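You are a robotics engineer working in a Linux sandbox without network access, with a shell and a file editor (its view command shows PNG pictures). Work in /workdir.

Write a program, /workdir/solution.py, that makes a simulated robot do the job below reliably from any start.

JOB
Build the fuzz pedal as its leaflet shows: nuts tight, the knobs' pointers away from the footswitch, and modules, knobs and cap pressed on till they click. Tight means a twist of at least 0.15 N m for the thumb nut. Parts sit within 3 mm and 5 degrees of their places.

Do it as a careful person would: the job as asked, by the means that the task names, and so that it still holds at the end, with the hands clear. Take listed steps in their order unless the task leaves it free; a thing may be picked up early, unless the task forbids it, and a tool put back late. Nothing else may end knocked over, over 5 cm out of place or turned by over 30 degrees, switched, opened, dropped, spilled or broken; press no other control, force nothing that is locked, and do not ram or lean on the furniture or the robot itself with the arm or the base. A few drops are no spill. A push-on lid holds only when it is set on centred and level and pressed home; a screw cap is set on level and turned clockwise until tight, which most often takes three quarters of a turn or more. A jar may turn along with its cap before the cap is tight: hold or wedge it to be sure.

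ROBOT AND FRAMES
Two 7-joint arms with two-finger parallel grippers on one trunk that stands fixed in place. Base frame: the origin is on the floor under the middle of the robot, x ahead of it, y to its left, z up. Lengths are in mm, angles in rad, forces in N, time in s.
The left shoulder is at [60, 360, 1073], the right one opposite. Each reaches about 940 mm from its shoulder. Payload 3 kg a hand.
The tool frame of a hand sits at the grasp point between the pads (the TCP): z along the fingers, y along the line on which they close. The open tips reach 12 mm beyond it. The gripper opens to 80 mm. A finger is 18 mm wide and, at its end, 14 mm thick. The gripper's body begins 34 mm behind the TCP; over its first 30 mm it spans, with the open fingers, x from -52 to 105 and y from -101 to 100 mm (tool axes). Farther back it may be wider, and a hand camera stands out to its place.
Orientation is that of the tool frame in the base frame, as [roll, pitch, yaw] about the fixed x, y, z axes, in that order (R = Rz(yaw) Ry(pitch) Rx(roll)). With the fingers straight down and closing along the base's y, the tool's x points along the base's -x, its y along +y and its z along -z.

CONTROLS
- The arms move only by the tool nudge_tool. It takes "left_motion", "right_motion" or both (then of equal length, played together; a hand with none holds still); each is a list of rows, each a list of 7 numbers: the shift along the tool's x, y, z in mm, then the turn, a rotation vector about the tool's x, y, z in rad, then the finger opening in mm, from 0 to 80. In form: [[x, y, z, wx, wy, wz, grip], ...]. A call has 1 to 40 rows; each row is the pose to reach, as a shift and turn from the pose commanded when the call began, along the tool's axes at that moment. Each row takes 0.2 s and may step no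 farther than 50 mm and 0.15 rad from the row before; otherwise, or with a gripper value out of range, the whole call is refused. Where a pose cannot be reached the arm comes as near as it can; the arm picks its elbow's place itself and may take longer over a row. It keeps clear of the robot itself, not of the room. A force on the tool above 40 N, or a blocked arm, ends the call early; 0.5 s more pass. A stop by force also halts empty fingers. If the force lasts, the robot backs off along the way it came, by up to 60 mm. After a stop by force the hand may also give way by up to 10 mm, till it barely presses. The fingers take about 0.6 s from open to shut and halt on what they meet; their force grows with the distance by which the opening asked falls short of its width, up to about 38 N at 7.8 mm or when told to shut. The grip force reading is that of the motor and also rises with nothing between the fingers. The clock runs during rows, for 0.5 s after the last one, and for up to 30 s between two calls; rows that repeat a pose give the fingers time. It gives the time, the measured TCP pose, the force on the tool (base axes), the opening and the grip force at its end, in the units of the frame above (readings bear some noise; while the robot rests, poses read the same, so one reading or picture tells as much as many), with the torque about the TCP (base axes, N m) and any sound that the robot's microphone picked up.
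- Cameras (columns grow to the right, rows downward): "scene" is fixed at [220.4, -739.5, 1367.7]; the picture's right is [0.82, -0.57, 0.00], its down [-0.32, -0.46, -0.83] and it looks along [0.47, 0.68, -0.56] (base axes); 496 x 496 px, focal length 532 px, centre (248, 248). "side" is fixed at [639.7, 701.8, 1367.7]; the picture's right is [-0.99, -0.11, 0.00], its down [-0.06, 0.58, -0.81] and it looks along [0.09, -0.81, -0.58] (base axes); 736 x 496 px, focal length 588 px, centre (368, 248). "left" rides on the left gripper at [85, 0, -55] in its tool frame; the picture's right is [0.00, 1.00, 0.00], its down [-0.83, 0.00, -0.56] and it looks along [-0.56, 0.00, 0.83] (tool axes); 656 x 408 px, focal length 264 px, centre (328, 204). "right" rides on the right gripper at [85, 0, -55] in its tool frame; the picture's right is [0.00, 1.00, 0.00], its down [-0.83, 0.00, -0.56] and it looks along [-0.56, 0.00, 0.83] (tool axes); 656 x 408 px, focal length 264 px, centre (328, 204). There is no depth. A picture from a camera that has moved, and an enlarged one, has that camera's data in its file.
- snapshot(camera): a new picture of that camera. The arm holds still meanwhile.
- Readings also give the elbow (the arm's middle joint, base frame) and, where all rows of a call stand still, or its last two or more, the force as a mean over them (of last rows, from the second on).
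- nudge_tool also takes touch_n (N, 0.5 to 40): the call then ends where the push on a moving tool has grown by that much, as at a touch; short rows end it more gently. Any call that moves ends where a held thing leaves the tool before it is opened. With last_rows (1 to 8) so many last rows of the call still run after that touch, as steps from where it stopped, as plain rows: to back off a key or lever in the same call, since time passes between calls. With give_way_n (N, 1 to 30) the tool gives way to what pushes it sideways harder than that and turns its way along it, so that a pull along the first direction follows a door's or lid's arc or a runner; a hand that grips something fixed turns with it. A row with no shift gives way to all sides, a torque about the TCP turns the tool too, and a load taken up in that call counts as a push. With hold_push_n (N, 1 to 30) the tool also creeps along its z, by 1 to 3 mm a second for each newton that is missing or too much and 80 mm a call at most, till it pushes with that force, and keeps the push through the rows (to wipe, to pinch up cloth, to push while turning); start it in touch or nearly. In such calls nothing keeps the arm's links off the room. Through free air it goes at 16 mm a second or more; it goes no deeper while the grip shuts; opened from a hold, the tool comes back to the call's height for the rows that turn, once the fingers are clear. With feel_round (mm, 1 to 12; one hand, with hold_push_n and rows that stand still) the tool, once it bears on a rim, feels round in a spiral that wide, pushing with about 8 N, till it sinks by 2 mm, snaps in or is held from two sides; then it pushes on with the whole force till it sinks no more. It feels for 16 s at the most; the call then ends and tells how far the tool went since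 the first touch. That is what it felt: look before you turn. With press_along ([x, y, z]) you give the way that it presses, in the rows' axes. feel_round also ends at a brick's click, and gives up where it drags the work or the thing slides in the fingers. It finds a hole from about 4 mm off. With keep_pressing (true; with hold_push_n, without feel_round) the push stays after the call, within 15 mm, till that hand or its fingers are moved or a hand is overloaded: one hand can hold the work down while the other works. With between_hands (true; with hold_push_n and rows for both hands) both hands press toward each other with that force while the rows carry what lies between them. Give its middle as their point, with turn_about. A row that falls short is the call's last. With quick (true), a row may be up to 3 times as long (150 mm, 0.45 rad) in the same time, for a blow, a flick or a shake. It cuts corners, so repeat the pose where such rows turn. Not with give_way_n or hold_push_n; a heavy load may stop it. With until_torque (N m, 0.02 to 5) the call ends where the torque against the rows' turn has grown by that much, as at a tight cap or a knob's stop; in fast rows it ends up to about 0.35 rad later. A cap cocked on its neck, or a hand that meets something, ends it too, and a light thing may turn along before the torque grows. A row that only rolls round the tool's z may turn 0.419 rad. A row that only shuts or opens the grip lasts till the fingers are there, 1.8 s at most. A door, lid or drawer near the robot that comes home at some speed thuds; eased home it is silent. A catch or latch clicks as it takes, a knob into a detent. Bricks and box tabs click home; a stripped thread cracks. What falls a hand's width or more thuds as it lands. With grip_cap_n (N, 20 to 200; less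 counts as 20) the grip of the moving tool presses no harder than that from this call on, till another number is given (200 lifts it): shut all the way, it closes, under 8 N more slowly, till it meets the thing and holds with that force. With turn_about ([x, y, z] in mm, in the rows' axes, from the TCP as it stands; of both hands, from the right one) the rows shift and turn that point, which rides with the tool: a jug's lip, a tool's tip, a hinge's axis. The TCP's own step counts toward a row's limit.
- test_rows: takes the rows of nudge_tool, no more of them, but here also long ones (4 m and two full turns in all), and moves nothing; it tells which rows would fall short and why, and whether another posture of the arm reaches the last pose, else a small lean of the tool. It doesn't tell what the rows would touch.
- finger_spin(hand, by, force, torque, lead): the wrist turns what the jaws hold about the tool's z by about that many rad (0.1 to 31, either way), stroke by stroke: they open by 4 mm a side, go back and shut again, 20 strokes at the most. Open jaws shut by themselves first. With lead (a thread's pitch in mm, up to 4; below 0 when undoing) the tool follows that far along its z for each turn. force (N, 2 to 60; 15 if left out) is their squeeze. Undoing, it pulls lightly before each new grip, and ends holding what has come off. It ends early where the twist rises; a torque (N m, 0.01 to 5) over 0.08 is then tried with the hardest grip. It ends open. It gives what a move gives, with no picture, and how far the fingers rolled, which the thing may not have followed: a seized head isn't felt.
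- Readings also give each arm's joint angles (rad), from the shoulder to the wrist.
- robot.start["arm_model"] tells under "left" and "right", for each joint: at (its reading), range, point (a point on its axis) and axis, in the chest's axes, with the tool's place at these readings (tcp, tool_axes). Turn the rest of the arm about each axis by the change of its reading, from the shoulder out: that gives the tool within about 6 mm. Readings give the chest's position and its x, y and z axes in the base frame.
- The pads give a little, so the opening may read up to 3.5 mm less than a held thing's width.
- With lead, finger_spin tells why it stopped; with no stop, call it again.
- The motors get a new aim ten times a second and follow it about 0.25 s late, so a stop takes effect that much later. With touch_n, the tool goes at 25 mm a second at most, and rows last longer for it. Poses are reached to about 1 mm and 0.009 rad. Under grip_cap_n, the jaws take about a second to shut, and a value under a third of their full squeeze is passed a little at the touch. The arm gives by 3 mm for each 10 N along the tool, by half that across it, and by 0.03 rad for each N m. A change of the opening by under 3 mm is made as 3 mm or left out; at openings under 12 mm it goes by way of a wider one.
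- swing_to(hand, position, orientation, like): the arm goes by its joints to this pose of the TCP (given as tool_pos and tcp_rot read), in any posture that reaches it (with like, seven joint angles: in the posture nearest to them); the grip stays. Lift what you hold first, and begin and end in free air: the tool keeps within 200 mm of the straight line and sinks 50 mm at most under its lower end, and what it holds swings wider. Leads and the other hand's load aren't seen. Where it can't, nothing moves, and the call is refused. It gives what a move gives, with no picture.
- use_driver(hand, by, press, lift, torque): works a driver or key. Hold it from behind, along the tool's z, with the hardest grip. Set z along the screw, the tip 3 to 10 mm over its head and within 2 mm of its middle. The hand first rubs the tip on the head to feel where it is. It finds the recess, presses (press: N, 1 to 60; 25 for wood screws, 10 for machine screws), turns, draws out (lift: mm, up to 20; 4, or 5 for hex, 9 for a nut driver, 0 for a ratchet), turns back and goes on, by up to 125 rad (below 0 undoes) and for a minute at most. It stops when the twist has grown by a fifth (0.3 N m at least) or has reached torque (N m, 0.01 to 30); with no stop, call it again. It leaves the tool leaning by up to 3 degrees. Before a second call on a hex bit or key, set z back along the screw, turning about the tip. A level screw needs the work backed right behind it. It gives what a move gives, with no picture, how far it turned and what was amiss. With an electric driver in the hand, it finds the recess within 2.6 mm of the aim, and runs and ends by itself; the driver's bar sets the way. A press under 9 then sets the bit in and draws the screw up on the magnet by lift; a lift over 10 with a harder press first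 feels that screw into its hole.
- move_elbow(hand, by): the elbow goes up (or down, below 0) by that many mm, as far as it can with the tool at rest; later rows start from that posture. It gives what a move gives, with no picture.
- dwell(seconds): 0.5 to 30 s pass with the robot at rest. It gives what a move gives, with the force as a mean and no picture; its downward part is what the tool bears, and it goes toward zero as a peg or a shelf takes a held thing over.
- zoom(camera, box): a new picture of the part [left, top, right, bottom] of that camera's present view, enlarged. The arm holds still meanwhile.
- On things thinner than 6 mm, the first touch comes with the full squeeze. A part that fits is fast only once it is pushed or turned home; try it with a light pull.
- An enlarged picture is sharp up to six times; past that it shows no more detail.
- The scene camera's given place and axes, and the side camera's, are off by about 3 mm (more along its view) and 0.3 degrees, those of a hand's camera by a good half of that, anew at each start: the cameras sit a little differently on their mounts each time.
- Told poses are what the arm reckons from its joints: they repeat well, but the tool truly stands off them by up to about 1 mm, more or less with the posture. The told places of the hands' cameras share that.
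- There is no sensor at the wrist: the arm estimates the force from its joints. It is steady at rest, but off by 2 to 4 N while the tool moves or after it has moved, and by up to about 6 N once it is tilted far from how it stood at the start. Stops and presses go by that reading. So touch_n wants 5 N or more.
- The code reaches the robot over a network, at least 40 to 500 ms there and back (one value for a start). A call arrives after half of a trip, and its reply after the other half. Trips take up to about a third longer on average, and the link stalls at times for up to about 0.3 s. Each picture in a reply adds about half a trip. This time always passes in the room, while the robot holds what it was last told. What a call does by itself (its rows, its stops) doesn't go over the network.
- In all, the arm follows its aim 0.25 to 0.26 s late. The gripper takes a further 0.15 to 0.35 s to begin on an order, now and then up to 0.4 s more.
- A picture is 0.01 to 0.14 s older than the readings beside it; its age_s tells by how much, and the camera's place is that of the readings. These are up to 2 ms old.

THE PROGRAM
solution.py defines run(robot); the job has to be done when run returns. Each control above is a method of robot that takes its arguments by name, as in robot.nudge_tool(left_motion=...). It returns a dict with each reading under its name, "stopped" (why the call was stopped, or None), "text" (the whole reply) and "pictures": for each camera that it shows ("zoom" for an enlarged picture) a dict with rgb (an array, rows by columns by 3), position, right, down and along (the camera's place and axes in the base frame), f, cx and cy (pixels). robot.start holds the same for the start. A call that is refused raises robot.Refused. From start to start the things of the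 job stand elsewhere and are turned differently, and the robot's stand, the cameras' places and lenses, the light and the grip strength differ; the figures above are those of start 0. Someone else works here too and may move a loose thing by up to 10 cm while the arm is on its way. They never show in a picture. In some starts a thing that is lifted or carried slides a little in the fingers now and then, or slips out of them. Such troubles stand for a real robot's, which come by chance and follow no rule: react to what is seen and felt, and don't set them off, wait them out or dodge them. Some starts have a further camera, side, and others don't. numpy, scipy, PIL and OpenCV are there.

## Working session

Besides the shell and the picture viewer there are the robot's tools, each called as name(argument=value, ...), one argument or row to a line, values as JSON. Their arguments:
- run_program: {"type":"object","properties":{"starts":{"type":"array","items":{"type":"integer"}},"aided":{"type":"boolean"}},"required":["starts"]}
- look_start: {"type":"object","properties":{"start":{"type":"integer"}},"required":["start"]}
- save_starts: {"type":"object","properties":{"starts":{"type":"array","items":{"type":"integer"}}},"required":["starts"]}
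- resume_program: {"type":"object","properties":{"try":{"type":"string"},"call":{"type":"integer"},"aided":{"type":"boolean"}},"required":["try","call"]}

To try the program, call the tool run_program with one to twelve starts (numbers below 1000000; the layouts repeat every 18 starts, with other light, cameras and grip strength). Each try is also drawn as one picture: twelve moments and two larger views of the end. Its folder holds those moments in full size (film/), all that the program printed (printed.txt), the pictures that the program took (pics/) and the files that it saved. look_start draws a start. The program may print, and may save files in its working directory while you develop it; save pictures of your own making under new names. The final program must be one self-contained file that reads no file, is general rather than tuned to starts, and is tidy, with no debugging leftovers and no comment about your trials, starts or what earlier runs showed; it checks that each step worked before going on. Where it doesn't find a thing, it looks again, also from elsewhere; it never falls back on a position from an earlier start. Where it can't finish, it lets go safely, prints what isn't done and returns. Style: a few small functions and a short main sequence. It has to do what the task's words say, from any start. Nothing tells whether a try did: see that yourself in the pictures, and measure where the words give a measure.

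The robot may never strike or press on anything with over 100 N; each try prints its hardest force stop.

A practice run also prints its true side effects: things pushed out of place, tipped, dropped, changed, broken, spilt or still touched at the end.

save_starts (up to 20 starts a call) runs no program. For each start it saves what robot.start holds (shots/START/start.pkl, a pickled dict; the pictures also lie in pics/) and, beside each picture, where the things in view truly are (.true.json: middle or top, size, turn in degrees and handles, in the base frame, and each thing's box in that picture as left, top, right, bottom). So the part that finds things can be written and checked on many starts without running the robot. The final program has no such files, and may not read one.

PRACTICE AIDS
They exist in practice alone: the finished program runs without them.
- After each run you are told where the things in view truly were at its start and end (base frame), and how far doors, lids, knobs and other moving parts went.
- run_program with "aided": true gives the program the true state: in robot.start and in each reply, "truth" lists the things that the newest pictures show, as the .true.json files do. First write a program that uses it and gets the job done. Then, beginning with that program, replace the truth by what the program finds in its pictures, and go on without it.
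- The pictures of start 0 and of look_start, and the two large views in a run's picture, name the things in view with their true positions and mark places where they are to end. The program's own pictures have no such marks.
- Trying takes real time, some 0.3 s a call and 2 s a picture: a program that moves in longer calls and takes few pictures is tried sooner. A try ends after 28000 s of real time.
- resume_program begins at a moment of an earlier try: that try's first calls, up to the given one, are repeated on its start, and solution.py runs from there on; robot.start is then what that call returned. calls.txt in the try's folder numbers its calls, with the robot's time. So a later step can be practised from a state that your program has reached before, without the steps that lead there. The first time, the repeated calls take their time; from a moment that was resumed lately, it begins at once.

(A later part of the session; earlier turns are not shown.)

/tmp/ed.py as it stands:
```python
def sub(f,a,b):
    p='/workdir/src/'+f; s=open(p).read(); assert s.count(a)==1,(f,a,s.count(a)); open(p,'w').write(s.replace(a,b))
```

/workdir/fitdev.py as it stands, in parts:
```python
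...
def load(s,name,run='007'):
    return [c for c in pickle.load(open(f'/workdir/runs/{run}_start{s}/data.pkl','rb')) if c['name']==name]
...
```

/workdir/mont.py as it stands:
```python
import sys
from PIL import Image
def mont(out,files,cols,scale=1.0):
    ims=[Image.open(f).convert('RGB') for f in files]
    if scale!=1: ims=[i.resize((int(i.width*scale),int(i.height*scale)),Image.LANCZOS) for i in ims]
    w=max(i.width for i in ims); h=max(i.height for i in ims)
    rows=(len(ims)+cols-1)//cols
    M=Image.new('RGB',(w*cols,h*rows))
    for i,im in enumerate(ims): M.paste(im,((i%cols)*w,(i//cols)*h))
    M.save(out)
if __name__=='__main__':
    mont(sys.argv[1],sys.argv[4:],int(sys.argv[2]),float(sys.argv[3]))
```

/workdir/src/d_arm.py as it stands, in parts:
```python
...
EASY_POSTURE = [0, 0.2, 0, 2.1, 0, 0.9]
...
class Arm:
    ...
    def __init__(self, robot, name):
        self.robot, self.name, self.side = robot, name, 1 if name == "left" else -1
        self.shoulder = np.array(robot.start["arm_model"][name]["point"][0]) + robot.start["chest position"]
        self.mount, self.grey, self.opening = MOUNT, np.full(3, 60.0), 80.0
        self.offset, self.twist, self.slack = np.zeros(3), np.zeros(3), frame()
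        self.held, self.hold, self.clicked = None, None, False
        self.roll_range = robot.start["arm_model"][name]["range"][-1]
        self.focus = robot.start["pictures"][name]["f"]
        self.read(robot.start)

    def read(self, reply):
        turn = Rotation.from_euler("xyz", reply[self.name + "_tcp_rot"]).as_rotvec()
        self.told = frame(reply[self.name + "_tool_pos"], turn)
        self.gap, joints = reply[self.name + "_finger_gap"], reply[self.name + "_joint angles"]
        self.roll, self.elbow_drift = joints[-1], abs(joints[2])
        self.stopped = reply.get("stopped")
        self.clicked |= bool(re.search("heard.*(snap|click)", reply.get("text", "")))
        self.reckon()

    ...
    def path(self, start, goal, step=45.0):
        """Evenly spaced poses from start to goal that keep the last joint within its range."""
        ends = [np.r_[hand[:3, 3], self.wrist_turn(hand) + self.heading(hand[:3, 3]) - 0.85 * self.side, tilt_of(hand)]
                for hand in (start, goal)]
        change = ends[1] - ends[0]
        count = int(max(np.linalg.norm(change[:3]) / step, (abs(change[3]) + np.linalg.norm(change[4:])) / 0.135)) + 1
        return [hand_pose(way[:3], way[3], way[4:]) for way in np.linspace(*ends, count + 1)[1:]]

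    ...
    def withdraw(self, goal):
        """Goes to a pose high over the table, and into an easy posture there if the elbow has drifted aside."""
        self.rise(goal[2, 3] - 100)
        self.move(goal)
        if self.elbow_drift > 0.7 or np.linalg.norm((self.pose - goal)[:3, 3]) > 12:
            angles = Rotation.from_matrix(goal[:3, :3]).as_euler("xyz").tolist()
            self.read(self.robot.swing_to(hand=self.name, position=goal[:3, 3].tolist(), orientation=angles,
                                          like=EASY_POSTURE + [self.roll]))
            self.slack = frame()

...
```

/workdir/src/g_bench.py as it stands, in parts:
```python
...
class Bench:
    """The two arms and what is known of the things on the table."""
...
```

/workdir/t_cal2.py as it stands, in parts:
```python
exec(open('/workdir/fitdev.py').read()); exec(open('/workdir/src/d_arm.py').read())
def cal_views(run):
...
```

```bash
cd /workdir; cat lib.py hooks.py lg.sh t_plan.py /tmp/ed.py; ls runs | tail -30
```

```text
import glob,pickle,sys,time
for _f in sorted(glob.glob('/workdir/src/[a-h]_*.py')): exec(compile(open(_f).read(),_f,'exec'))
np.set_printoptions(precision=2, suppress=True, linewidth=170)
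# development only: logging, overlays, checkpoints
import os,traceback
from PIL import Image
np.set_printoptions(precision=2, suppress=True, linewidth=200)
CALLS=[0]; MADE=[0]; LIMIT=[900]; NOW=[0.0]; PIC=[0]; LAST={}; T0=time.time(); TAG=[str(os.getpid())+'-'+str(int(T0)%100000)]
class Spy:
    def __init__(s,r): s.r=r; s.start=r.start; s.Refused=r.Refused
    def __getattr__(s,n):
        f=getattr(s.r,n)
        def g(**k):
            CALLS[0]+=1; MADE[0]+=1
            if MADE[0]>LIMIT[0]: raise SystemExit('call limit')
            try: out=f(**k)
            except s.Refused as e: say('REFUSED',e); raise
            NOW[0]=out.get('time_s',NOW[0]); LAST['r']=out
            if out.get('truth'): LAST['t']=out['truth']
            return out
        return g
def ptxt(p): return f'{p[:3,3]} yaw {np.degrees(yaw_of(p)):.1f} lean {np.degrees(lean_of(p)):.1f}'
def extra(text): return ' | '.join(l for l in text.split('\n') if l and not l.startswith(('time_s','left_','right_','chest','stops so far','left joints allow','right joints allow'))).replace('the force on the tool changed by as much as was asked','TOUCH').replace("; the commanded pose now lies on the row's line, as far along as the tool got",'').replace('; the commanded pose is now the measured one','')[:300]
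def say(*a): print(f'[{CALLS[0]} {NOW[0]:.0f}s]',*a,file=open('log.txt','a'))
def F(s): return np.array(LAST['r'][s.name+'_wrist_force'])
_play=Arm.play
def play(s,poses,**k):
    _play(s,poses,**k); g=poses[-1]
    say('   ',s.name[0],len(poses),s.pose[:3,3],'e',s.pose[:3,3]-g[:3,3],(turn_of(s.pose@inverse(g))*1000).round(),'F',F(s),'g',round(s.opening,1),s.gap,k or '',extra(LAST['r'].get('text','')),'q',np.array(LAST['r'][s.name+'_joint angles']).round(1)[[0,1,2,4,5,6]] if len(poses)>8 and not k else '')
Arm.play=play
_screw=Arm.screw
def screw(s,a,st):
    q=s.roll; r=_screw(s,a,st); say('  screw',f'{a:.2f} {st} q {q:.2f}>{s.roll:.2f}',s.pose[:3,3],'F',F(s),'T',LAST['r'][s.name+'_ft_torque'][2],s.gap,extra(LAST['r'].get('text',''))); return r
Arm.screw=screw
_feel=Arm.feel
def feel(s):
    p=s.pose[:3,3]; _feel(s); say('  FEEL',s.pose[:3,3]-p,'F',F(s),extra(LAST['r'].get('text','')))
Arm.feel=feel
def sname(shape): return next(n for n,x in SHAPES.items() if x is shape) if shape is not FINGER else 'FINGER'
def dump(what,part,view,args):
    pickle.dump(dict(what=what,call=CALLS[0],kind=part.kind,shape=sname(part.shape),pose=part.pose,args=args,jpg=cv2.imencode('.jpg',view.rgb,[1,96])[1],f=view.f,centre=view.centre,cam=view.pose,grey=view.grey,screens=[(sname(a),b) for a,b in view.screens],truth=LAST['r'].get('truth')),open('fits.pkl','ab'))
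_track=track
def track(part,view,span):
    if view.rgb.shape[1]<=656: dump('track',part,view,(span,))
    return _track(part,view,span)
_best_fit=best_fit
def best_fit(*a):
    INNER[0]+=1
    try: return _best_fit(*a)
    finally: INNER[0]-=1
def overlay(view,shape,pose,k=1.0):
    im=cv2.resize(view.rgb,None,fx=k,fy=k,interpolation=cv2.INTER_CUBIC)
    _,px,n,sharp=view.contours(shape,pose,4/view.scale(apply(pose,shape.middle)))
    for p,s in zip(px,sharp): cv2.circle(im,tuple(int(round(x)) for x in ((p+0.5)*k-0.5)*16),12,(0,255,255) if s else (255,0,255),-1,cv2.LINE_AA,4)
    return im
KINDS={'nine volt battery':'battery','circuit board':'board','pedal lid':'lid','red clipping module':'red','yellow clipping module':'yellow','thumb nut':'nut','pedal knob':'knob','footswitch cap':'cap','pedal board':'mat','pedal case':'case'}
def versus(name,shape,out):
    mid=apply(out,shape.middle); ts=[t for t in LAST['r'].get('truth') or [] if KINDS.get(t['name'])==name.replace('shut case','lid')]
    if not ts: return ''
    t=min(ts,key=lambda t:np.linalg.norm(mid-t['centre'])); return f"| T {np.round(mid-t['centre'],1)} yaw {(t['yaw']+270)%360-180:.0f} tilt {t['tilt']}"
_fit=fit; INNER=[0]; MATCH={}
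def note(what,shape,pose,view,out,m):
    if view.rgb.shape[1]<=656:
        name=next((n for n,s in SHAPES.items() if s is shape),'fingers'); PIC[0]+=1; os.makedirs('o',exist_ok=True)
        Image.fromarray(overlay(view,shape,out)).save(f'o/{CALLS[0]:04d}_{name}.jpg',quality=85)
        say(' ',what,name,m,ptxt(out),'d',apply(out,shape.middle)-apply(pose,shape.middle),np.degrees(turn_of(out@inverse(pose))).round(1),versus(name,shape,out))
def fit(shape,pose,views,*a,**k):
    out,m=_fit(shape,pose,views,*a,**k); MATCH[out.tobytes()]=m
    if not INNER[0] and isinstance(shape,Shape): note('fit',shape,pose,views[-1],out,f'm {m:.2f}')
    return out,m
_refind=refind
def refind(part,view,*a):
    INNER[0]+=1; MATCH.clear(); dump('refind',part,view,a)
    try: out=_refind(part,view,*a)
    except Trouble: note('REFIND FAILED',part.shape,part.pose,view,part.pose,f'best {max(MATCH.values()):.2f}'); raise
    finally: INNER[0]-=1
    note('refind',part.shape,part.pose,view,out,f'm {MATCH[out.tobytes()]:.2f}/{len(MATCH)}'); return out
_locate=locate
def locate(kind,view,middle,span,relief):
    INNER[0]+=1; MATCH.clear(); r,m,out=_locate(kind,view,middle,span,relief); INNER[0]-=1
    note('locate',SHAPES[kind],shifted(out,middle-apply(out,SHAPES[kind].middle)),view,out,f'r {r:.2f} m {m:.2f}'); return r,m,out
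_survey=Bench.survey
def survey(s,*a,**k):
    _survey(s,*a,**k); say('SURVEY mat',ptxt(s.mat.pose))
    for p in s.parts: say('  ',p.kind,p.middle,f'yaw {np.degrees(yaw_of(p.pose)):.1f} lean {np.degrees(lean_of(p.pose)):.1f}',p.mounted or '')
Bench.survey=survey
_take=Bench.take
def take(s,part,planner):
    say('TAKE',part.kind,part.middle); p=_take(s,part,planner); say('TOOK',p.arm.name,f'w {p.grasp.width} cost {p.cost:.2f} tilt {np.linalg.norm(tilt_of(p.arm.pose)):.2f}',p.final and 'final' or 'aside '+ptxt(p.goal)); return p
Bench.take=take
_let_go=Bench.let_go
def let_go(s):
    e=sys.exc_info()[1]; msg=f'TROUBLE {e} '+'>'.join(f.name for f in traceback.extract_tb(e.__traceback__) if f.filename!='<string>'); say(msg); print(CALLS[0],msg); _let_go(s)
Bench.let_go=let_go
_insert=insert
def insert(b,arm,seat):
    _insert(b,arm,seat); say('INSERTED',arm.held.kind,ptxt(inverse(b.first('case').pose@seat)@arm.held.pose))
_attempt=attempt
def attempt(b,step,*d):
    if b.known: checkpoint(b,step.__name__+(d[0] if d and isinstance(d[0],str) else ''))
    return _attempt(b,step,*d)
class Pk(pickle.Pickler):
    def persistent_id(s,o):
        if isinstance(o,Shape): return ('shape',next(n for n,x in SHAPES.items() if x is o))
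        if isinstance(o,Spy): return ('robot',)
        if isinstance(o,type) and o.__name__ in('Bench','Arm','Part','Plan','Grasp','Refused'): return ('class',o.__name__)
def checkpoint(b,tag):
    os.makedirs('/workdir/cp',exist_ok=True); Pk(open(f'/workdir/cp/{tag}_{CALLS[0]}_{NOW[0]:.1f}.pkl','wb')).dump((CALLS[0],b)); say('CHECKPOINT',tag,f'real {time.time()-T0:.0f}s')
def restore(robot):
    t=robot.start.get('time_s',0)
    if not t: return None
    here=np.array([robot.start[n+'_tool_pos'] for n in('left','right')])
    class Un(pickle.Unpickler):
        def persistent_load(s,i): return SHAPES[i[1]] if i[0]=='shape' else robot if i[0]=='robot' else robot.Refused if i[1]=='Refused' else globals()[i[1]]
    for f in sorted([f for f in glob.glob('/workdir/cp/*.pkl') if -0.15<t-float(f.rsplit('_',1)[1][:-4])<6],key=os.path.getmtime)[::-1]:
        n,b=Un(open(f,'rb')).load()
        if np.abs(np.array([a.told[:3,3] for a in b.arms])-here).max()<1: CALLS[0]=n; NOW[0]=t; say('RESTORED',f); return b
_run=run
def run(robot):
    global Bench
    robot=Spy(robot); b=restore(robot)
    if b is not None:
        Bench=lambda r: b
        done=[p for p in b.parts if p.mounted]; base=inverse(b.first('case').pose); inner=attempt
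        def skipping(b,step,*d):
            if step is draw_pedal_near and b.home is not None: return
            if step is mount and any(p.kind==d[0] and np.linalg.norm((base@p.pose)[:2,3]-d[1][:2])<5 for p in done): return
            return inner(b,step,*d)
        globals()['attempt']=skipping
    _run(robot); print(f'real {time.time()-T0:.0f}s')
#!/bin/bash
# lg.sh run from to [width]
awk -v a=$2 -v b=$3 '{n=substr($1,2)+0} n>=a && n<=b' runs/$1/log.txt | cut -c1-${4:-210} | sed -E "s/ +/ /g; s/\[ /[/g; s/ \]/]/g; s/\{'touch_n': ([0-9]+)\}/t\1/; s/stopped in row ([0-9]+) \((left|right) hand\):/r\1/"
exec(open('/workdir/lib.py').read())
import os
class R: Refused=KeyError
def why(b,p):
    rel=b.relief(p); pose=rel.settle(p); print('WHY',p.kind,p.middle,'axis',p.pose[:3,2],'x',p.pose[:3,0],'settle',(pose-p.pose)[2,3]); rows=[]
    for g in grasps(p,False):
        h=pose@g.pose; t=tilt_of(h)
        rows.append((g.width,*t[:2],min(a.effort(h) for a in b.arms),rel.clearance(apply(h,finger_points(g.width+8)),2),rel.clearance(apply(h,PALM.filling),6)))
    rows=np.array(rows); n=np.linalg.norm(rows[:,1:3],axis=1); rows=rows[(n<.7)&((n>.35)|(p.kind not in SOCKETS))]
    print(np.unique(rows.round(1),axis=0)[:24])
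for n in map(int,sys.argv[1:]):
    r=R(); r.start=pickle.load(open(f'shots/{n%18}/start.pkl','rb')); b=Bench(r); t0=time.time()
    m,ps=pickle.load(open(f'v/found{n%18}.pkl','rb')); b.mat=Part('mat',m); b.parts=[Part(k,p) for k,p in ps]; case=b.first('case'); case.mounted=True
    if n>=18:
        rng=np.random.default_rng(n)
        for p in rng.choice(b.loose(),5,replace=False):
            rel=b.relief(p)
            for _ in range(50):
                q=turned(shifted(p.pose,np.r_[rng.uniform(-70,70,2),0]),rng.uniform(-1,1)*UP); h=rel.under(apply(q,p.shape.filling),6)
                if np.abs(h-m[2,3]).max()<1 and (lean_of(q)<.03 or p.kind in SOCKETS): p.pose=resting(p.shape,q,np.r_[apply(q,p.shape.middle)[:2],m[2,3]]); break
    route=plan_route(b,[level((x,y,case.pose[2,3])) for x in (690,675) for y in (0,12,-12,24,-24)]); b.reserved=route+finished_pedal(route[-1].pose); line=f'L{n} {route[-1].pose[:2,3]}'
    def aside(p):
        global line
        t=time.time(); pl=plan_aside(b,p); t=time.time()-t
        if pl is None:
            if os.environ.get('WHY'): why(b,p)
            line+=f' !!{p.kind}{p.middle.round()} picks={len(list(picks(b,p,b.relief(p))))} lean {np.degrees(lean_of(p.pose)):.0f}'; return
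        line+=f' >{p.kind}({pl.arm.name[0]} {np.linalg.norm(tilt_of(p.pose@pl.grasp.pose)):.2f} d{np.linalg.norm((pl.goal-p.pose)[:2,3]):.0f}'+(' SHIFT' if abs(pl.goal[2,2])<.9 else '')+(f' {t:.0f}s' if t>2 else '')+')'
        p.pose=pl.goal; return True
    for p in to_clear(b,route): aside(p)
    pl=plan_direct(b,case,route[-1].pose); line+=' | case '+(pl.arm.name[0] if pl else '!!'); case.pose=route[-1].pose; b.reserved=finished_pedal(case.pose)
    for kind,seat_ in SEATS.items():
        for s in seat_.places:
            p=[q for q in b.loose() if q.kind==kind][0]; seat=case.pose@level(s); pl=plan_direct(b,p,seat)
            for _ in range(2):
                if pl is None and aside(p): pl=plan_direct(b,p,seat)
            if pl is None: line+=f' !!!{kind}'
            elif pl.cost>.8: line+=f' {kind}:{pl.cost:.1f}'
            p.pose=seat; p.mounted=True
    print(line,f'{time.time()-t0:.0f}s',flush=True)
def sub(f,a,b):
    p='/workdir/src/'+f; s=open(p).read(); assert s.count(a)==1,(f,a,s.count(a)); open(p,'w').write(s.replace(a,b))
032_start8
032_start9
033_start9
034_start0
035_start0
036_start36
036_start37
036_start38
036_start39
036_start40
036_start41
036_start42
036_start43
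036_start44
036_start45
036_start46
036_start47
037_start36
038_start36
038_start37
038_start38
038_start44
038_start45
038_start47
038_start48
038_start49
038_start50
038_start51
038_start52
038_start53
```

```bash
cd /workdir; cp -r src src_bak3; cat > /tmp/e1.py <<'EOF'
exec(open('/tmp/ed.py').read())
sub('d_arm.py','''        self.shoulder = np.array(robot.start["arm_model"][name]["point"][0]) + robot.start["chest position"]
''','''        model = robot.start["arm_model"][name]
        self.shoulder = np.array(model["point"][0]) + robot.start["chest position"]
        self.roll_sense = np.sign(np.dot(model["axis"][-1], model["tool_axes"][2]))
        self.roll_range = sorted(self.roll_sense * np.array(model["range"][-1]))
''')
sub('d_arm.py','''        self.roll_range = robot.start["arm_model"][name]["range"][-1]
''','')
sub('d_arm.py','self.roll, self.elbow_drift = joints[-1], abs(joints[2])','self.roll, self.elbow_drift = self.roll_sense * joints[-1], abs(joints[2])')
sub('d_arm.py','like=EASY_POSTURE + [self.roll]','like=EASY_POSTURE + [self.roll_sense * self.roll]')
EOF
python /tmp/e1.py; python - <<'EOF'
exec(open('/workdir/lib.py').read())
class R: Refused=KeyError
r=R(); r.start=pickle.load(open('shots/0/start.pkl','rb')); b=Bench(r)
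for a in b.arms: print(a.name,a.roll_sense,a.roll_range,a.roll)
EOF
WHY=1 python t_plan.py 15; ./lg.sh 038_start51 0 900 | grep -v "^\[[0-9]* [0-9]*s\] [lr] " | head -80
```

```text
left -1.0 [np.float64(-2.07694), np.float64(3.64774)] -0.36
right 1.0 [np.float64(-3.64774), np.float64(2.07694)] 0.047
WHY red [770.4  302.49 754.63] axis [ 0.63  0.78 -0.  ] x [-0.01  0.   -1.  ] settle -1.2174738826273597
[[ 16.   -0.4   0.4   0.8  -7.9 -12.7]
 [ 16.   -0.4   0.4   0.8  -7.9  18.7]
 [ 16.   -0.4   0.4   0.8  -6.6 -11.4]
 [ 16.   -0.4   0.4   0.8  -6.6  20. ]
 [ 16.   -0.4   0.4   0.8  -5.4  -6.9]
 [ 16.   -0.4   0.4   0.8  -5.4  21.2]
 [ 16.   -0.3   0.3   0.5  -6.9   1.1]
 [ 16.   -0.3   0.3   0.5  -6.9  25.1]
 [ 16.   -0.3   0.3   0.5  -5.6   2.5]
 [ 16.   -0.3   0.3   0.5  -5.6  26.5]
 [ 16.   -0.3   0.3   0.5  -4.2   7.6]
 [ 16.   -0.3   0.3   0.5  -4.2  27.9]
 [ 16.    0.3  -0.3   0.4  -3.7  33.2]
 [ 16.    0.3  -0.3   0.4  -1.2  34.5]
 [ 16.    0.3  -0.3   0.4   0.1  35.9]
 [ 16.    0.3  -0.3   0.5  -3.7   5.9]
 [ 16.    0.3  -0.3   0.5  -1.2   7.3]
 [ 16.    0.3  -0.3   0.5   0.1   8.6]
 [ 16.    0.4  -0.3   0.5  -3.7  26.8]
 [ 16.    0.4  -0.3   0.5  -1.1  28.1]
 [ 16.    0.4  -0.3   0.5   0.2  29.4]
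 [ 16.    0.4  -0.3   0.6  -3.7  -9. ]
 [ 16.    0.4  -0.3   0.6  -1.1  -7.7]
 [ 16.    0.4  -0.3   0.6   0.2  -6.4]]
WHY red [770.4  302.49 754.63] axis [ 0.63  0.78 -0.  ] x [-0.01  0.   -1.  ] settle -1.2174738826273597
[[ 16.   -0.4   0.4   0.8  -7.9 -12.7]
 [ 16.   -0.4   0.4   0.8  -7.9  18.7]
 [ 16.   -0.4   0.4   0.8  -6.6 -11.4]
 [ 16.   -0.4   0.4   0.8  -6.6  20. ]
 [ 16.   -0.4   0.4   0.8  -5.4  -6.9]
 [ 16.   -0.4   0.4   0.8  -5.4  21.2]
 [ 16.   -0.3   0.3   0.5  -6.9   1.1]
 [ 16.   -0.3   0.3   0.5  -6.9  25.1]
 [ 16.   -0.3   0.3   0.5  -5.6   2.5]
 [ 16.   -0.3   0.3   0.5  -5.6  26.5]
 [ 16.   -0.3   0.3   0.5  -4.2   7.6]
 [ 16.   -0.3   0.3   0.5  -4.2  27.9]
 [ 16.    0.3  -0.3   0.4  -3.7  33.2]
 [ 16.    0.3  -0.3   0.4  -1.2  34.5]
 [ 16.    0.3  -0.3   0.4   0.1  35.9]
 [ 16.    0.3  -0.3   0.5  -3.7   5.9]
 [ 16.    0.3  -0.3   0.5  -1.2   7.3]
 [ 16.    0.3  -0.3   0.5   0.1   8.6]
 [ 16.    0.4  -0.3   0.5  -3.7  26.8]
 [ 16.    0.4  -0.3   0.5  -1.1  28.1]
 [ 16.    0.4  -0.3   0.5   0.2  29.4]
 [ 16.    0.4  -0.3   0.6  -3.7  -9. ]
 [ 16.    0.4  -0.3   0.6  -1.1  -7.7]
 [ 16.    0.4  -0.3   0.6   0.2  -6.4]]
L15 [690.  24.] >lid(r 0.09 d129) >nut(r 0.01 d110) >nut(r 0.00 d85) | case l !!red[770. 302. 755.] picks=0 lean 90 !!red[770. 302. 755.] picks=0 lean 90 !!!red >yellow(l 0.15 d108 SHIFT) >yellow(l 0.42 d9) >knob(r 0.15 d13) knob:0.8 5s
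[16 21s] SURVEY mat [751.61 83.82 747.88] yaw -0.1 lean 0.0
[16 21s] case [808.34 84.95 776.22] yaw 0.1 lean 0.1 True
[16 21s] lid [790.74 -102.07 765.28] yaw -92.7 lean 5.2 
[16 21s] board [882.76 382.38 764.93] yaw -10.7 lean 2.7 
[16 21s] battery [758.49 365.95 755.89] yaw -3.9 lean 0.1 
[16 21s] nut [697.38 -5.12 754.91] yaw -1.4 lean 0.4 
[16 21s] nut [658. 68.98 752.81] yaw 4.1 lean 0.3 
[16 21s] red [766.92 298.92 757.67] yaw 50.6 lean 0.2 
[16 21s] yellow [858.67 248.26 755.06] yaw 80.6 lean 90.4 
[16 21s] cap [615.53 -131.75 753.15] yaw 4.8 lean 0.2 
[16 21s] knob [659.4 -68.33 755.91] yaw 144.7 lean 0.1 
[16 21s] knob [604.6 105.34 755.66] yaw -48.0 lean 0.0 
[16 21s] knob [765.88 -249.03 757.] yaw -4.6 lean 0.3 
[16 21s] TAKE lid [790.74 -102.07 765.28]
[20 57s] locate lid r 2.13 m 0.75 [791.43 -101.3 753.84] yaw -92.6 lean 5.2 d [0.7 1.75 -0.74] [-0. 0. 0.] | T [-1.6 -1.3 -0.5] yaw -93 tilt 5
[23 62s] fit lid m 0.71 [791.47 -101.2 753.7] yaw -92.6 lean 5.2 d [0.04 0.09 -0.14] [-0. -0. 0.] | T [-1.5 -1.2 -0.6] yaw -93 tilt 5
[26 69s] TOOK right w 10 cost 0.24 tilt 0.09 aside [691.28 -186.11 747.88] yaw -30.0 lean 0.0
[33 84s] TAKE nut [697.38 -5.12 754.91]
[35 87s] locate nut r 2.18 m 0.81 [695.63 -4.84 746.11] yaw -2.5 lean 0.1 d [-1.75 0.28 -2.3] [-0. 0. -0.] | T [-1.4 -0.8 -1.4] yaw 72 tilt 0
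[38 92s] fit nut m 0.82 [695.54 -5.17 746.71] yaw -3.1 lean 0.2 d [-0.09 -0.3 0.6] [-0.2 -0. -0.7] | T [-1.5 -1.1 -0.8] yaw 72 tilt 0
[41 98s] TOOK right w 24.2 cost 0.00 tilt 0.00 aside [616.41 -81.02 747.88] yaw -0.0 lean 0.0
[48 112s] TAKE nut [658. 68.98 752.81]
[50 115s] locate nut r 2.21 m 0.84 [658.67 70.83 746.3] yaw 1.2 lean 0.1 d [0.67 1.85 -0.01] [-0. 0. 0.] | T [-1.3 -1.2 -1.2] yaw -134 tilt 0
[53 120s] fit nut m 0.83 [658.57 70.68 746.66] yaw 1.0 lean 0.2 d [-0.1 -0.13 0.36] [-0.1 0. -0.2] | T [-1.4 -1.3 -0.8] yaw -134 tilt 0
[56 126s] TOOK right w 24.2 cost 0.01 tilt 0.00 aside [721.41 -81.15 747.88] yaw 60.0 lean 0.0
[63 141s] TAKE case [808.34 84.95 776.22]
[67 150s] refind case m 0.66/7 [808.29 85.53 748.18] yaw 0.1 lean 0.1 d [0. -0. -0.04] [0. -0. 0.] | T [0.4 -0.5 0.1] yaw 0 tilt 0
[70 156s] fit case m 0.58 [808.25 85.5 748.14] yaw 0.1 lean 0.1 d [-0.04 -0.03 -0.04] [-0. -0. -0.] | T [0.3 -0.5 0.1] yaw 0 tilt 0
[73 162s] TOOK left w 3.2 cost 0.01 tilt 0.00 final
[77 174s] refind case m 0.68/7 [689.53 25.51 748.09] yaw 0.2 lean 0.0 d [-0. -0.01 -0.08] [0. 0. 0.] | T [0.5 -0.5 0.] yaw 0 tilt 0
[77 174s] CHECKPOINT mountbattery real 285s
[77 174s] TAKE battery [758.49 365.95 755.89]
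[79 180s] locate battery r 2.09 m 0.97 [760.65 366.59 747.25] yaw -4.1 lean 0.2 d [0.83 0.73 -0.09] [0. 0. -0.] | T [-0.7 -0.3 -1.2] yaw -4 tilt 0
[82 184s] fit battery m 0.93 [760.57 366.68 747.55] yaw -3.9 lean 0.5 d [-0.11 0.08 0.29] [0. -0.2 0.1] | T [-0.8 -0.3 -0.9] yaw -4 tilt 0
[85 191s] TOOK left w 26.4 cost 0.02 tilt 0.01 final
[86 191s] refind battery m 0.98/7 [761.04 366.58 747.26] yaw -3.7 lean 0.6 d [0.74 -0.2 0.01] [0. -0.2 0.2] | T [-0.4 0.6 -1.2] yaw -4 tilt 0
[89 197s] refind battery m 0.99/7 [659.42 63.38 810.8] yaw -0.1 lean 0.3 d [-0.1 0.05 0.03] [-0.3 -0.1 -0.3] | T [-0.9 0.4 -0.7] yaw 0 tilt 0
[90 197s] refind case m 0.71/7 [690.06 25.8 747.94] yaw 0.1 lean 0.0 d [0.03 -0.02 -0.05] [0. 0. -0.] | T [1.1 -0.2 -0.1] yaw 0 tilt 0
[93 204s] refind battery m 0.71/7 [659.83 62.94 770.55] yaw 0.4 lean 0.5 d [-0.06 -0.02 0.02] [-0.1 -0.3 0.] | T [-0.5 -0. -0.9] yaw 0 tilt 1
[94 204s] refind case m 0.74/7 [689.99 25.58 747.91] yaw 0.3 lean 0.1 d [-0.07 -0.22 -0.03] [0. 0. 0.1] | T [1. -0.4 -0.1] yaw 0 tilt 0
[96 213s] INSERTED battery [0.43 0.21 -0.11] yaw 0.1 lean 0.1
[100 219s] refind case m 0.74/7 [690.3 25.98 747.97] yaw 0.0 lean 0.1 d [-0.01 0.01 0.02] [-0. 0. -0.] | T [1.3 -0. -0.1] yaw 0 tilt 0
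[101 219s] refind battery m 0.96/7 [660.11 63.72 754.44] yaw 0.2 lean 0.5 d [-0.49 -0.19 0.43] [-0.3 -0.4 0.2] | T [-1.3 -0.2 -0.] yaw 0 tilt 0
[101 219s] CHECKPOINT mountboard real 358s
[101 219s] TAKE board [882.76 382.38 764.93]
[104 226s] locate board r 1.55 m 0.47 [879.45 379.57 753.03] yaw -11.5 lean 6.6 d [-1.09 -0.69 9.93] [-0. 0. 0.] | T [2.7 -1.3 -2.1] yaw -12 tilt 8
[107 232s] fit board m 0.73 [877.73 380.08 754.36] yaw -12.4 lean 7.6 d [-1.79 0.88 1.3] [-1. -0.3 -0.9] | T [0.9 -0.4 -0.8] yaw -12 tilt 8
[110 239s] TOOK left w 18 cost 0.40 tilt 0.13 final
[111 239s] refind board m 0.73/7 [877.49 379.82 754.72] yaw -12.2 lean 7.7 d [-0.19 -0.14 0.02] [-0.1 0.1 0.2] | T [0.6 0.4 -0.5] yaw -12 tilt 7
[114 246s] refind board m 0.69/7 [690.17 26.36 812.49] yaw -0.4 lean 0.3 d [0.05 -0.04 -0.01] [0.1 -0.1 -0.1] | T [0.7 0.5 -0.5] yaw 0 tilt 0
[115 246s] refind case m 0.70/7 [689.78 25.94 747.82] yaw 0.0 lean 0.1 d [-0.02 -0.01 -0.06] [-0. 0. 0.] | T [0.8 -0.1 -0.2] yaw 0 tilt 0
[118 254s] refind board m 0.69/7 [689.99 25.65 776.63] yaw -0.4 lean 0.3 d [0.13 0.01 0.01] [-0. -0.1 -0.] | T [0.4 0.7 -0.4] yaw 0 tilt 0
[119 254s] refind case m 0.62/7 [689.76 26.05 747.75] yaw 0.2 lean 0.1 d [-0.02 0.11 -0.07] [0. 0. 0.2] | T [0.8 0.1 -0.3] yaw 0 tilt 0
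[121 264s] INSERTED board [0.06 -0.44 -0.14] yaw -0.1 lean 0.1
[125 270s] refind case m 0.64/7 [689.88 25.97 747.64] yaw -0.0 lean 0.1 d [0.02 0.01 -0.03] [-0. 0. -0.] | T [0.9 -0. -0.4] yaw 0 tilt 0
[126 270s] refind board m 0.75/7 [689.13 26.26 759.83] yaw 0.1 lean 0.2 d [-0.73 0.28 0.19] [0. 0.1 0.1] | T [-0.3 0.3 -0.2] yaw 0 tilt 0
[126 270s] CHECKPOINT mountred real 438s
[126 270s] TAKE red [766.92 298.92 757.67]
[128 277s] locate red r 2.42 m 1.00 [763.7 295.18 753.92] yaw 49.9 lean 89.9 d [2.9 3.52 -3.75] [-0. -0. 0.] | T [-0.2 0.4 -0.1] yaw -130 tilt 90
[128 277s] TROUBLE no way to take the red attempt>mount>put_in>fetch>take>approach>required
[143 300s] SURVEY mat [751.61 83.82 747.88] yaw -0.1 lean 0.0
[143 300s] case [689.8 24.36 775.62] yaw -0.1 lean 0.1 True
[143 300s] board [691.31 24.36 781.66] yaw -0.1 lean 0.1 True
[143 300s] battery [658.8 62.42 762.25] yaw -0.1 lean 0.1 True
[143 300s] lid [691. -188. 759.79] yaw -30.0 lean 0.3 
[143 300s] nut [616.6 -82.04 753.59] yaw 13.4 lean 0.1 
[143 300s] nut [720.86 -82.35 753.23] yaw 0.3 lean 0.2 
[143 300s] red [769.25 301.21 755.36] yaw 51.3 lean 90.1 
[143 300s] yellow [858.83 248.13 754.84] yaw 82.0 lean 90.3 
[143 300s] cap [615.4 -131.55 753.39] yaw -7.0 lean 0.1 
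[143 300s] knob [604.44 105.33 756.18] yaw -48.0 lean 0.1 
[143 300s] knob [657.27 -70.36 756.95] yaw 142.4 lean 0.2 
[143 300s] knob [765.74 -248.6 757.17] yaw -5.2 lean 0.3 
[143 300s] TROUBLE no way to take the red attempt>mount>put_in>fetch>set_free>required
[155 318s] SURVEY mat [751.61 83.82 747.88] yaw -0.1 lean 0.0
[155 318s] case [689.65 24.38 775.64] yaw 0.1 lean 0.1 True
[155 318s] board [691.16 24.38 781.69] yaw 0.1 lean 0.1 True
[155 318s] battery [658.54 62.33 762.27] yaw 0.1 lean 0.1 True
[155 318s] lid [690.97 -187.99 759.8] yaw -30.0 lean 0.3 
[155 318s] nut [618.79 -81.22 754.25] yaw 12.9 lean 0.3 
```

```bash
cd /workdir; ls runs/038_start51/o | grep red; ls runs/038_start51/pics | sed -n 20,60p; cat runs/038_start51/calls.txt | sed -n 126,130p; python - <<'EOF'
import json
for t in json.load(open('/workdir/shots/15/pics/000_side.true.json')) if __import__('os').path.exists('/workdir/shots/15/pics/000_side.true.json') else json.load(open('/workdir/shots/15/pics/000_scene.true.json')): print(t)
EOF
```

```text
0128_red.jpg
0183_red.jpg
0202_red.jpg
009_zoom.png
013_zoom.json
013_zoom.png
014_right.json
014_right.png
015_zoom.json
015_zoom.png
017_zoom.json
017_zoom.png
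018_zoom.json
018_zoom.png
019_zoom.json
019_zoom.png
025_zoom.json
025_zoom.png
029_zoom.json
029_zoom.png
044_zoom.json
044_zoom.png
048_zoom.json
048_zoom.png
064_zoom.json
064_zoom.png
068_zoom.json
068_zoom.png
085_zoom.json
085_zoom.png
089_zoom.json
089_zoom.png
098_zoom.json
098_zoom.png
100_zoom.json
100_zoom.png
104_zoom.json
104_zoom.png
109_zoom.json
109_zoom.png
112_zoom.json
112_zoom.png
113_zoom.json
113_zoom.png
126 272.9 s zoom
127 277.3 s nudge_tool
128 277.8 s zoom
129 280.2 s nudge_tool
130 281.9 s nudge_tool
time_s
things
```

```bash
cd /workdir; python - <<'EOF'
import json
for t in json.load(open('/workdir/shots/15/pics/000_side.true.json' if __import__('os').path.exists('/workdir/shots/15/pics/000_side.true.json') else '/workdir/shots/15/pics/000_scene.true.json'))['things']: print(t)
EOF
ls runs/038_start51/pics | grep png | tr '\n' ' '; python mont.py /tmp/m.png 2 1 runs/038_start51/o/0128_red.jpg runs/038_start51/o/0183_red.jpg
```

```text
{'name': 'nine volt battery', 'centre': [760.0, 367.0, 757.0], 'size': [26.0, 48.0, 17.0], 'yaw': -94.0, 'tilt': 0, 'foot_top_z': [748.0, 765.0], 'box': [430, 184, 456, 207]}
{'name': 'circuit board', 'centre': [879.0, 382.0, 777.0], 'size': [104.0, 105.0, 44.0], 'yaw': -102.0, 'tilt': 8, 'foot_top_z': [748.0, 805.0], 'box': [473, 193, 533, 249]}
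{'name': 'pedal lid', 'centre': [793.0, -99.0, 765.0], 'size': [145.0, 120.0, 22.0], 'yaw': 177.0, 'tilt': 5, 'foot_top_z': [748.0, 781.0], 'box': [255, 333, 367, 439]}
{'name': 'red clipping module', 'centre': [770.0, 303.0, 754.0], 'size': [16.0, 12.0, 19.0], 'yaw': 140.0, 'tilt': 90, 'foot_top_z': [748.0, 760.0], 'box': [425, 214, 436, 225]}
{'name': 'yellow clipping module', 'centre': [859.0, 249.0, 754.0], 'size': [16.0, 12.0, 19.0], 'yaw': -8.0, 'tilt': 90, 'foot_top_z': [748.0, 760.0], 'box': [448, 254, 461, 267]}
{'name': 'thumb nut', 'centre': [660.0, 72.0, 754.0], 'size': [25.0, 25.0, 13.0], 'yaw': 136.0, 'tilt': 0, 'foot_top_z': [748.0, 761.0], 'box': [309, 264, 322, 277]}
{'name': 'thumb nut', 'centre': [697.0, -4.0, 754.0], 'size': [25.0, 25.0, 13.0], 'yaw': -18.0, 'tilt': 0, 'foot_top_z': [748.0, 761.0], 'box': [297, 303, 312, 318]}
{'name': 'pedal knob', 'centre': [606.0, 110.0, 756.0], 'size': [19.0, 19.0, 16.0], 'yaw': -138.0, 'tilt': 0, 'foot_top_z': [748.0, 764.0], 'box': [301, 237, 312, 249]}
{'name': 'pedal knob', 'centre': [659.0, -67.0, 756.0], 'size': [19.0, 19.0, 16.0], 'yaw': 54.0, 'tilt': 0, 'foot_top_z': [748.0, 764.0], 'box': [260, 318, 272, 331]}
{'name': 'pedal knob', 'centre': [768.0, -247.0, 756.0], 'size': [19.0, 19.0, 16.0], 'yaw': -94.0, 'tilt': 0, 'foot_top_z': [748.0, 764.0], 'box': [233, 439, 247, 454]}
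{'name': 'footswitch cap', 'centre': [617.0, -129.0, 754.0], 'size': [24.0, 24.0, 13.0], 'yaw': -177.0, 'tilt': 0, 'foot_top_z': [748.0, 761.0], 'box': [217, 331, 232, 346]}
{'name': 'pedal board', 'centre': [753.0, 86.0, 748.0], 'size': [740.0, 350.0, 16.0], 'yaw': -90.0, 'tilt': 0, 'foot_top_z': [740.0, 756.0], 'box': [145, 135, 535, 496]}
{'name': 'pedal case', 'centre': [808.0, 86.0, 776.0], 'size': [153.0, 120.0, 56.0], 'yaw': -90.0, 'tilt': 0, 'foot_top_z': [748.0, 804.0], 'box': [332, 255, 434, 357]}
000_left.png 000_right.png 000_scene.png 000_side.png 004_zoom.png 005_left.png 006_zoom.png 007_zoom.png 008_zoom.png 009_zoom.png 013_zoom.png 014_right.png 015_zoom.png 017_zoom.png 018_zoom.png 019_zoom.png 025_zoom.png 029_zoom.png 044_zoom.png 048_zoom.png 064_zoom.png 068_zoom.png 085_zoom.png 089_zoom.png 098_zoom.png 100_zoom.png 104_zoom.png 109_zoom.png 112_zoom.png 113_zoom.png 117_zoom.png 118_zoom.png 125_zoom.png 126_zoom.png 130_zoom.png 133_zoom.png 138_zoom.png 141_zoom.png 142_zoom.png 146_zoom.png 147_zoom.png 154_zoom.png 155_zoom.png 157_zoom.png 163_left.png 164_zoom.png 165_zoom.png 166_zoom.png 167_zoom.png 170_right.png 171_zoom.png 172_zoom.png 173_zoom.png 174_zoom.png 176_left.png 177_zoom.png 178_zoom.png 179_zoom.png 180_zoom.png 183_right.png 184_zoom.png 185_zoom.png 186_zoom.png 187_zoom.png 189_left.png 190_zoom.png 192_zoom.png 193_zoom.png 194_zoom.png 196_right.png 197_zoom.png 198_zoom.png 199_zoom.png 200_zoom.png 203_left.png 204_zoom.png 205_zoom.png 206_zoom.png 207_zoom.png 209_right.png 210_zoom.png 211_zoom.png 212_zoom.png 213_zoom.png 218_zoom.png 224_left.png 225_zoom.png 226_zoom.png 227_zoom.png 228_zoom.png 230_right.png 231_zoom.png 232_zoom.png 233_zoom.png 234_zoom.png 239_zoom.png 
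```

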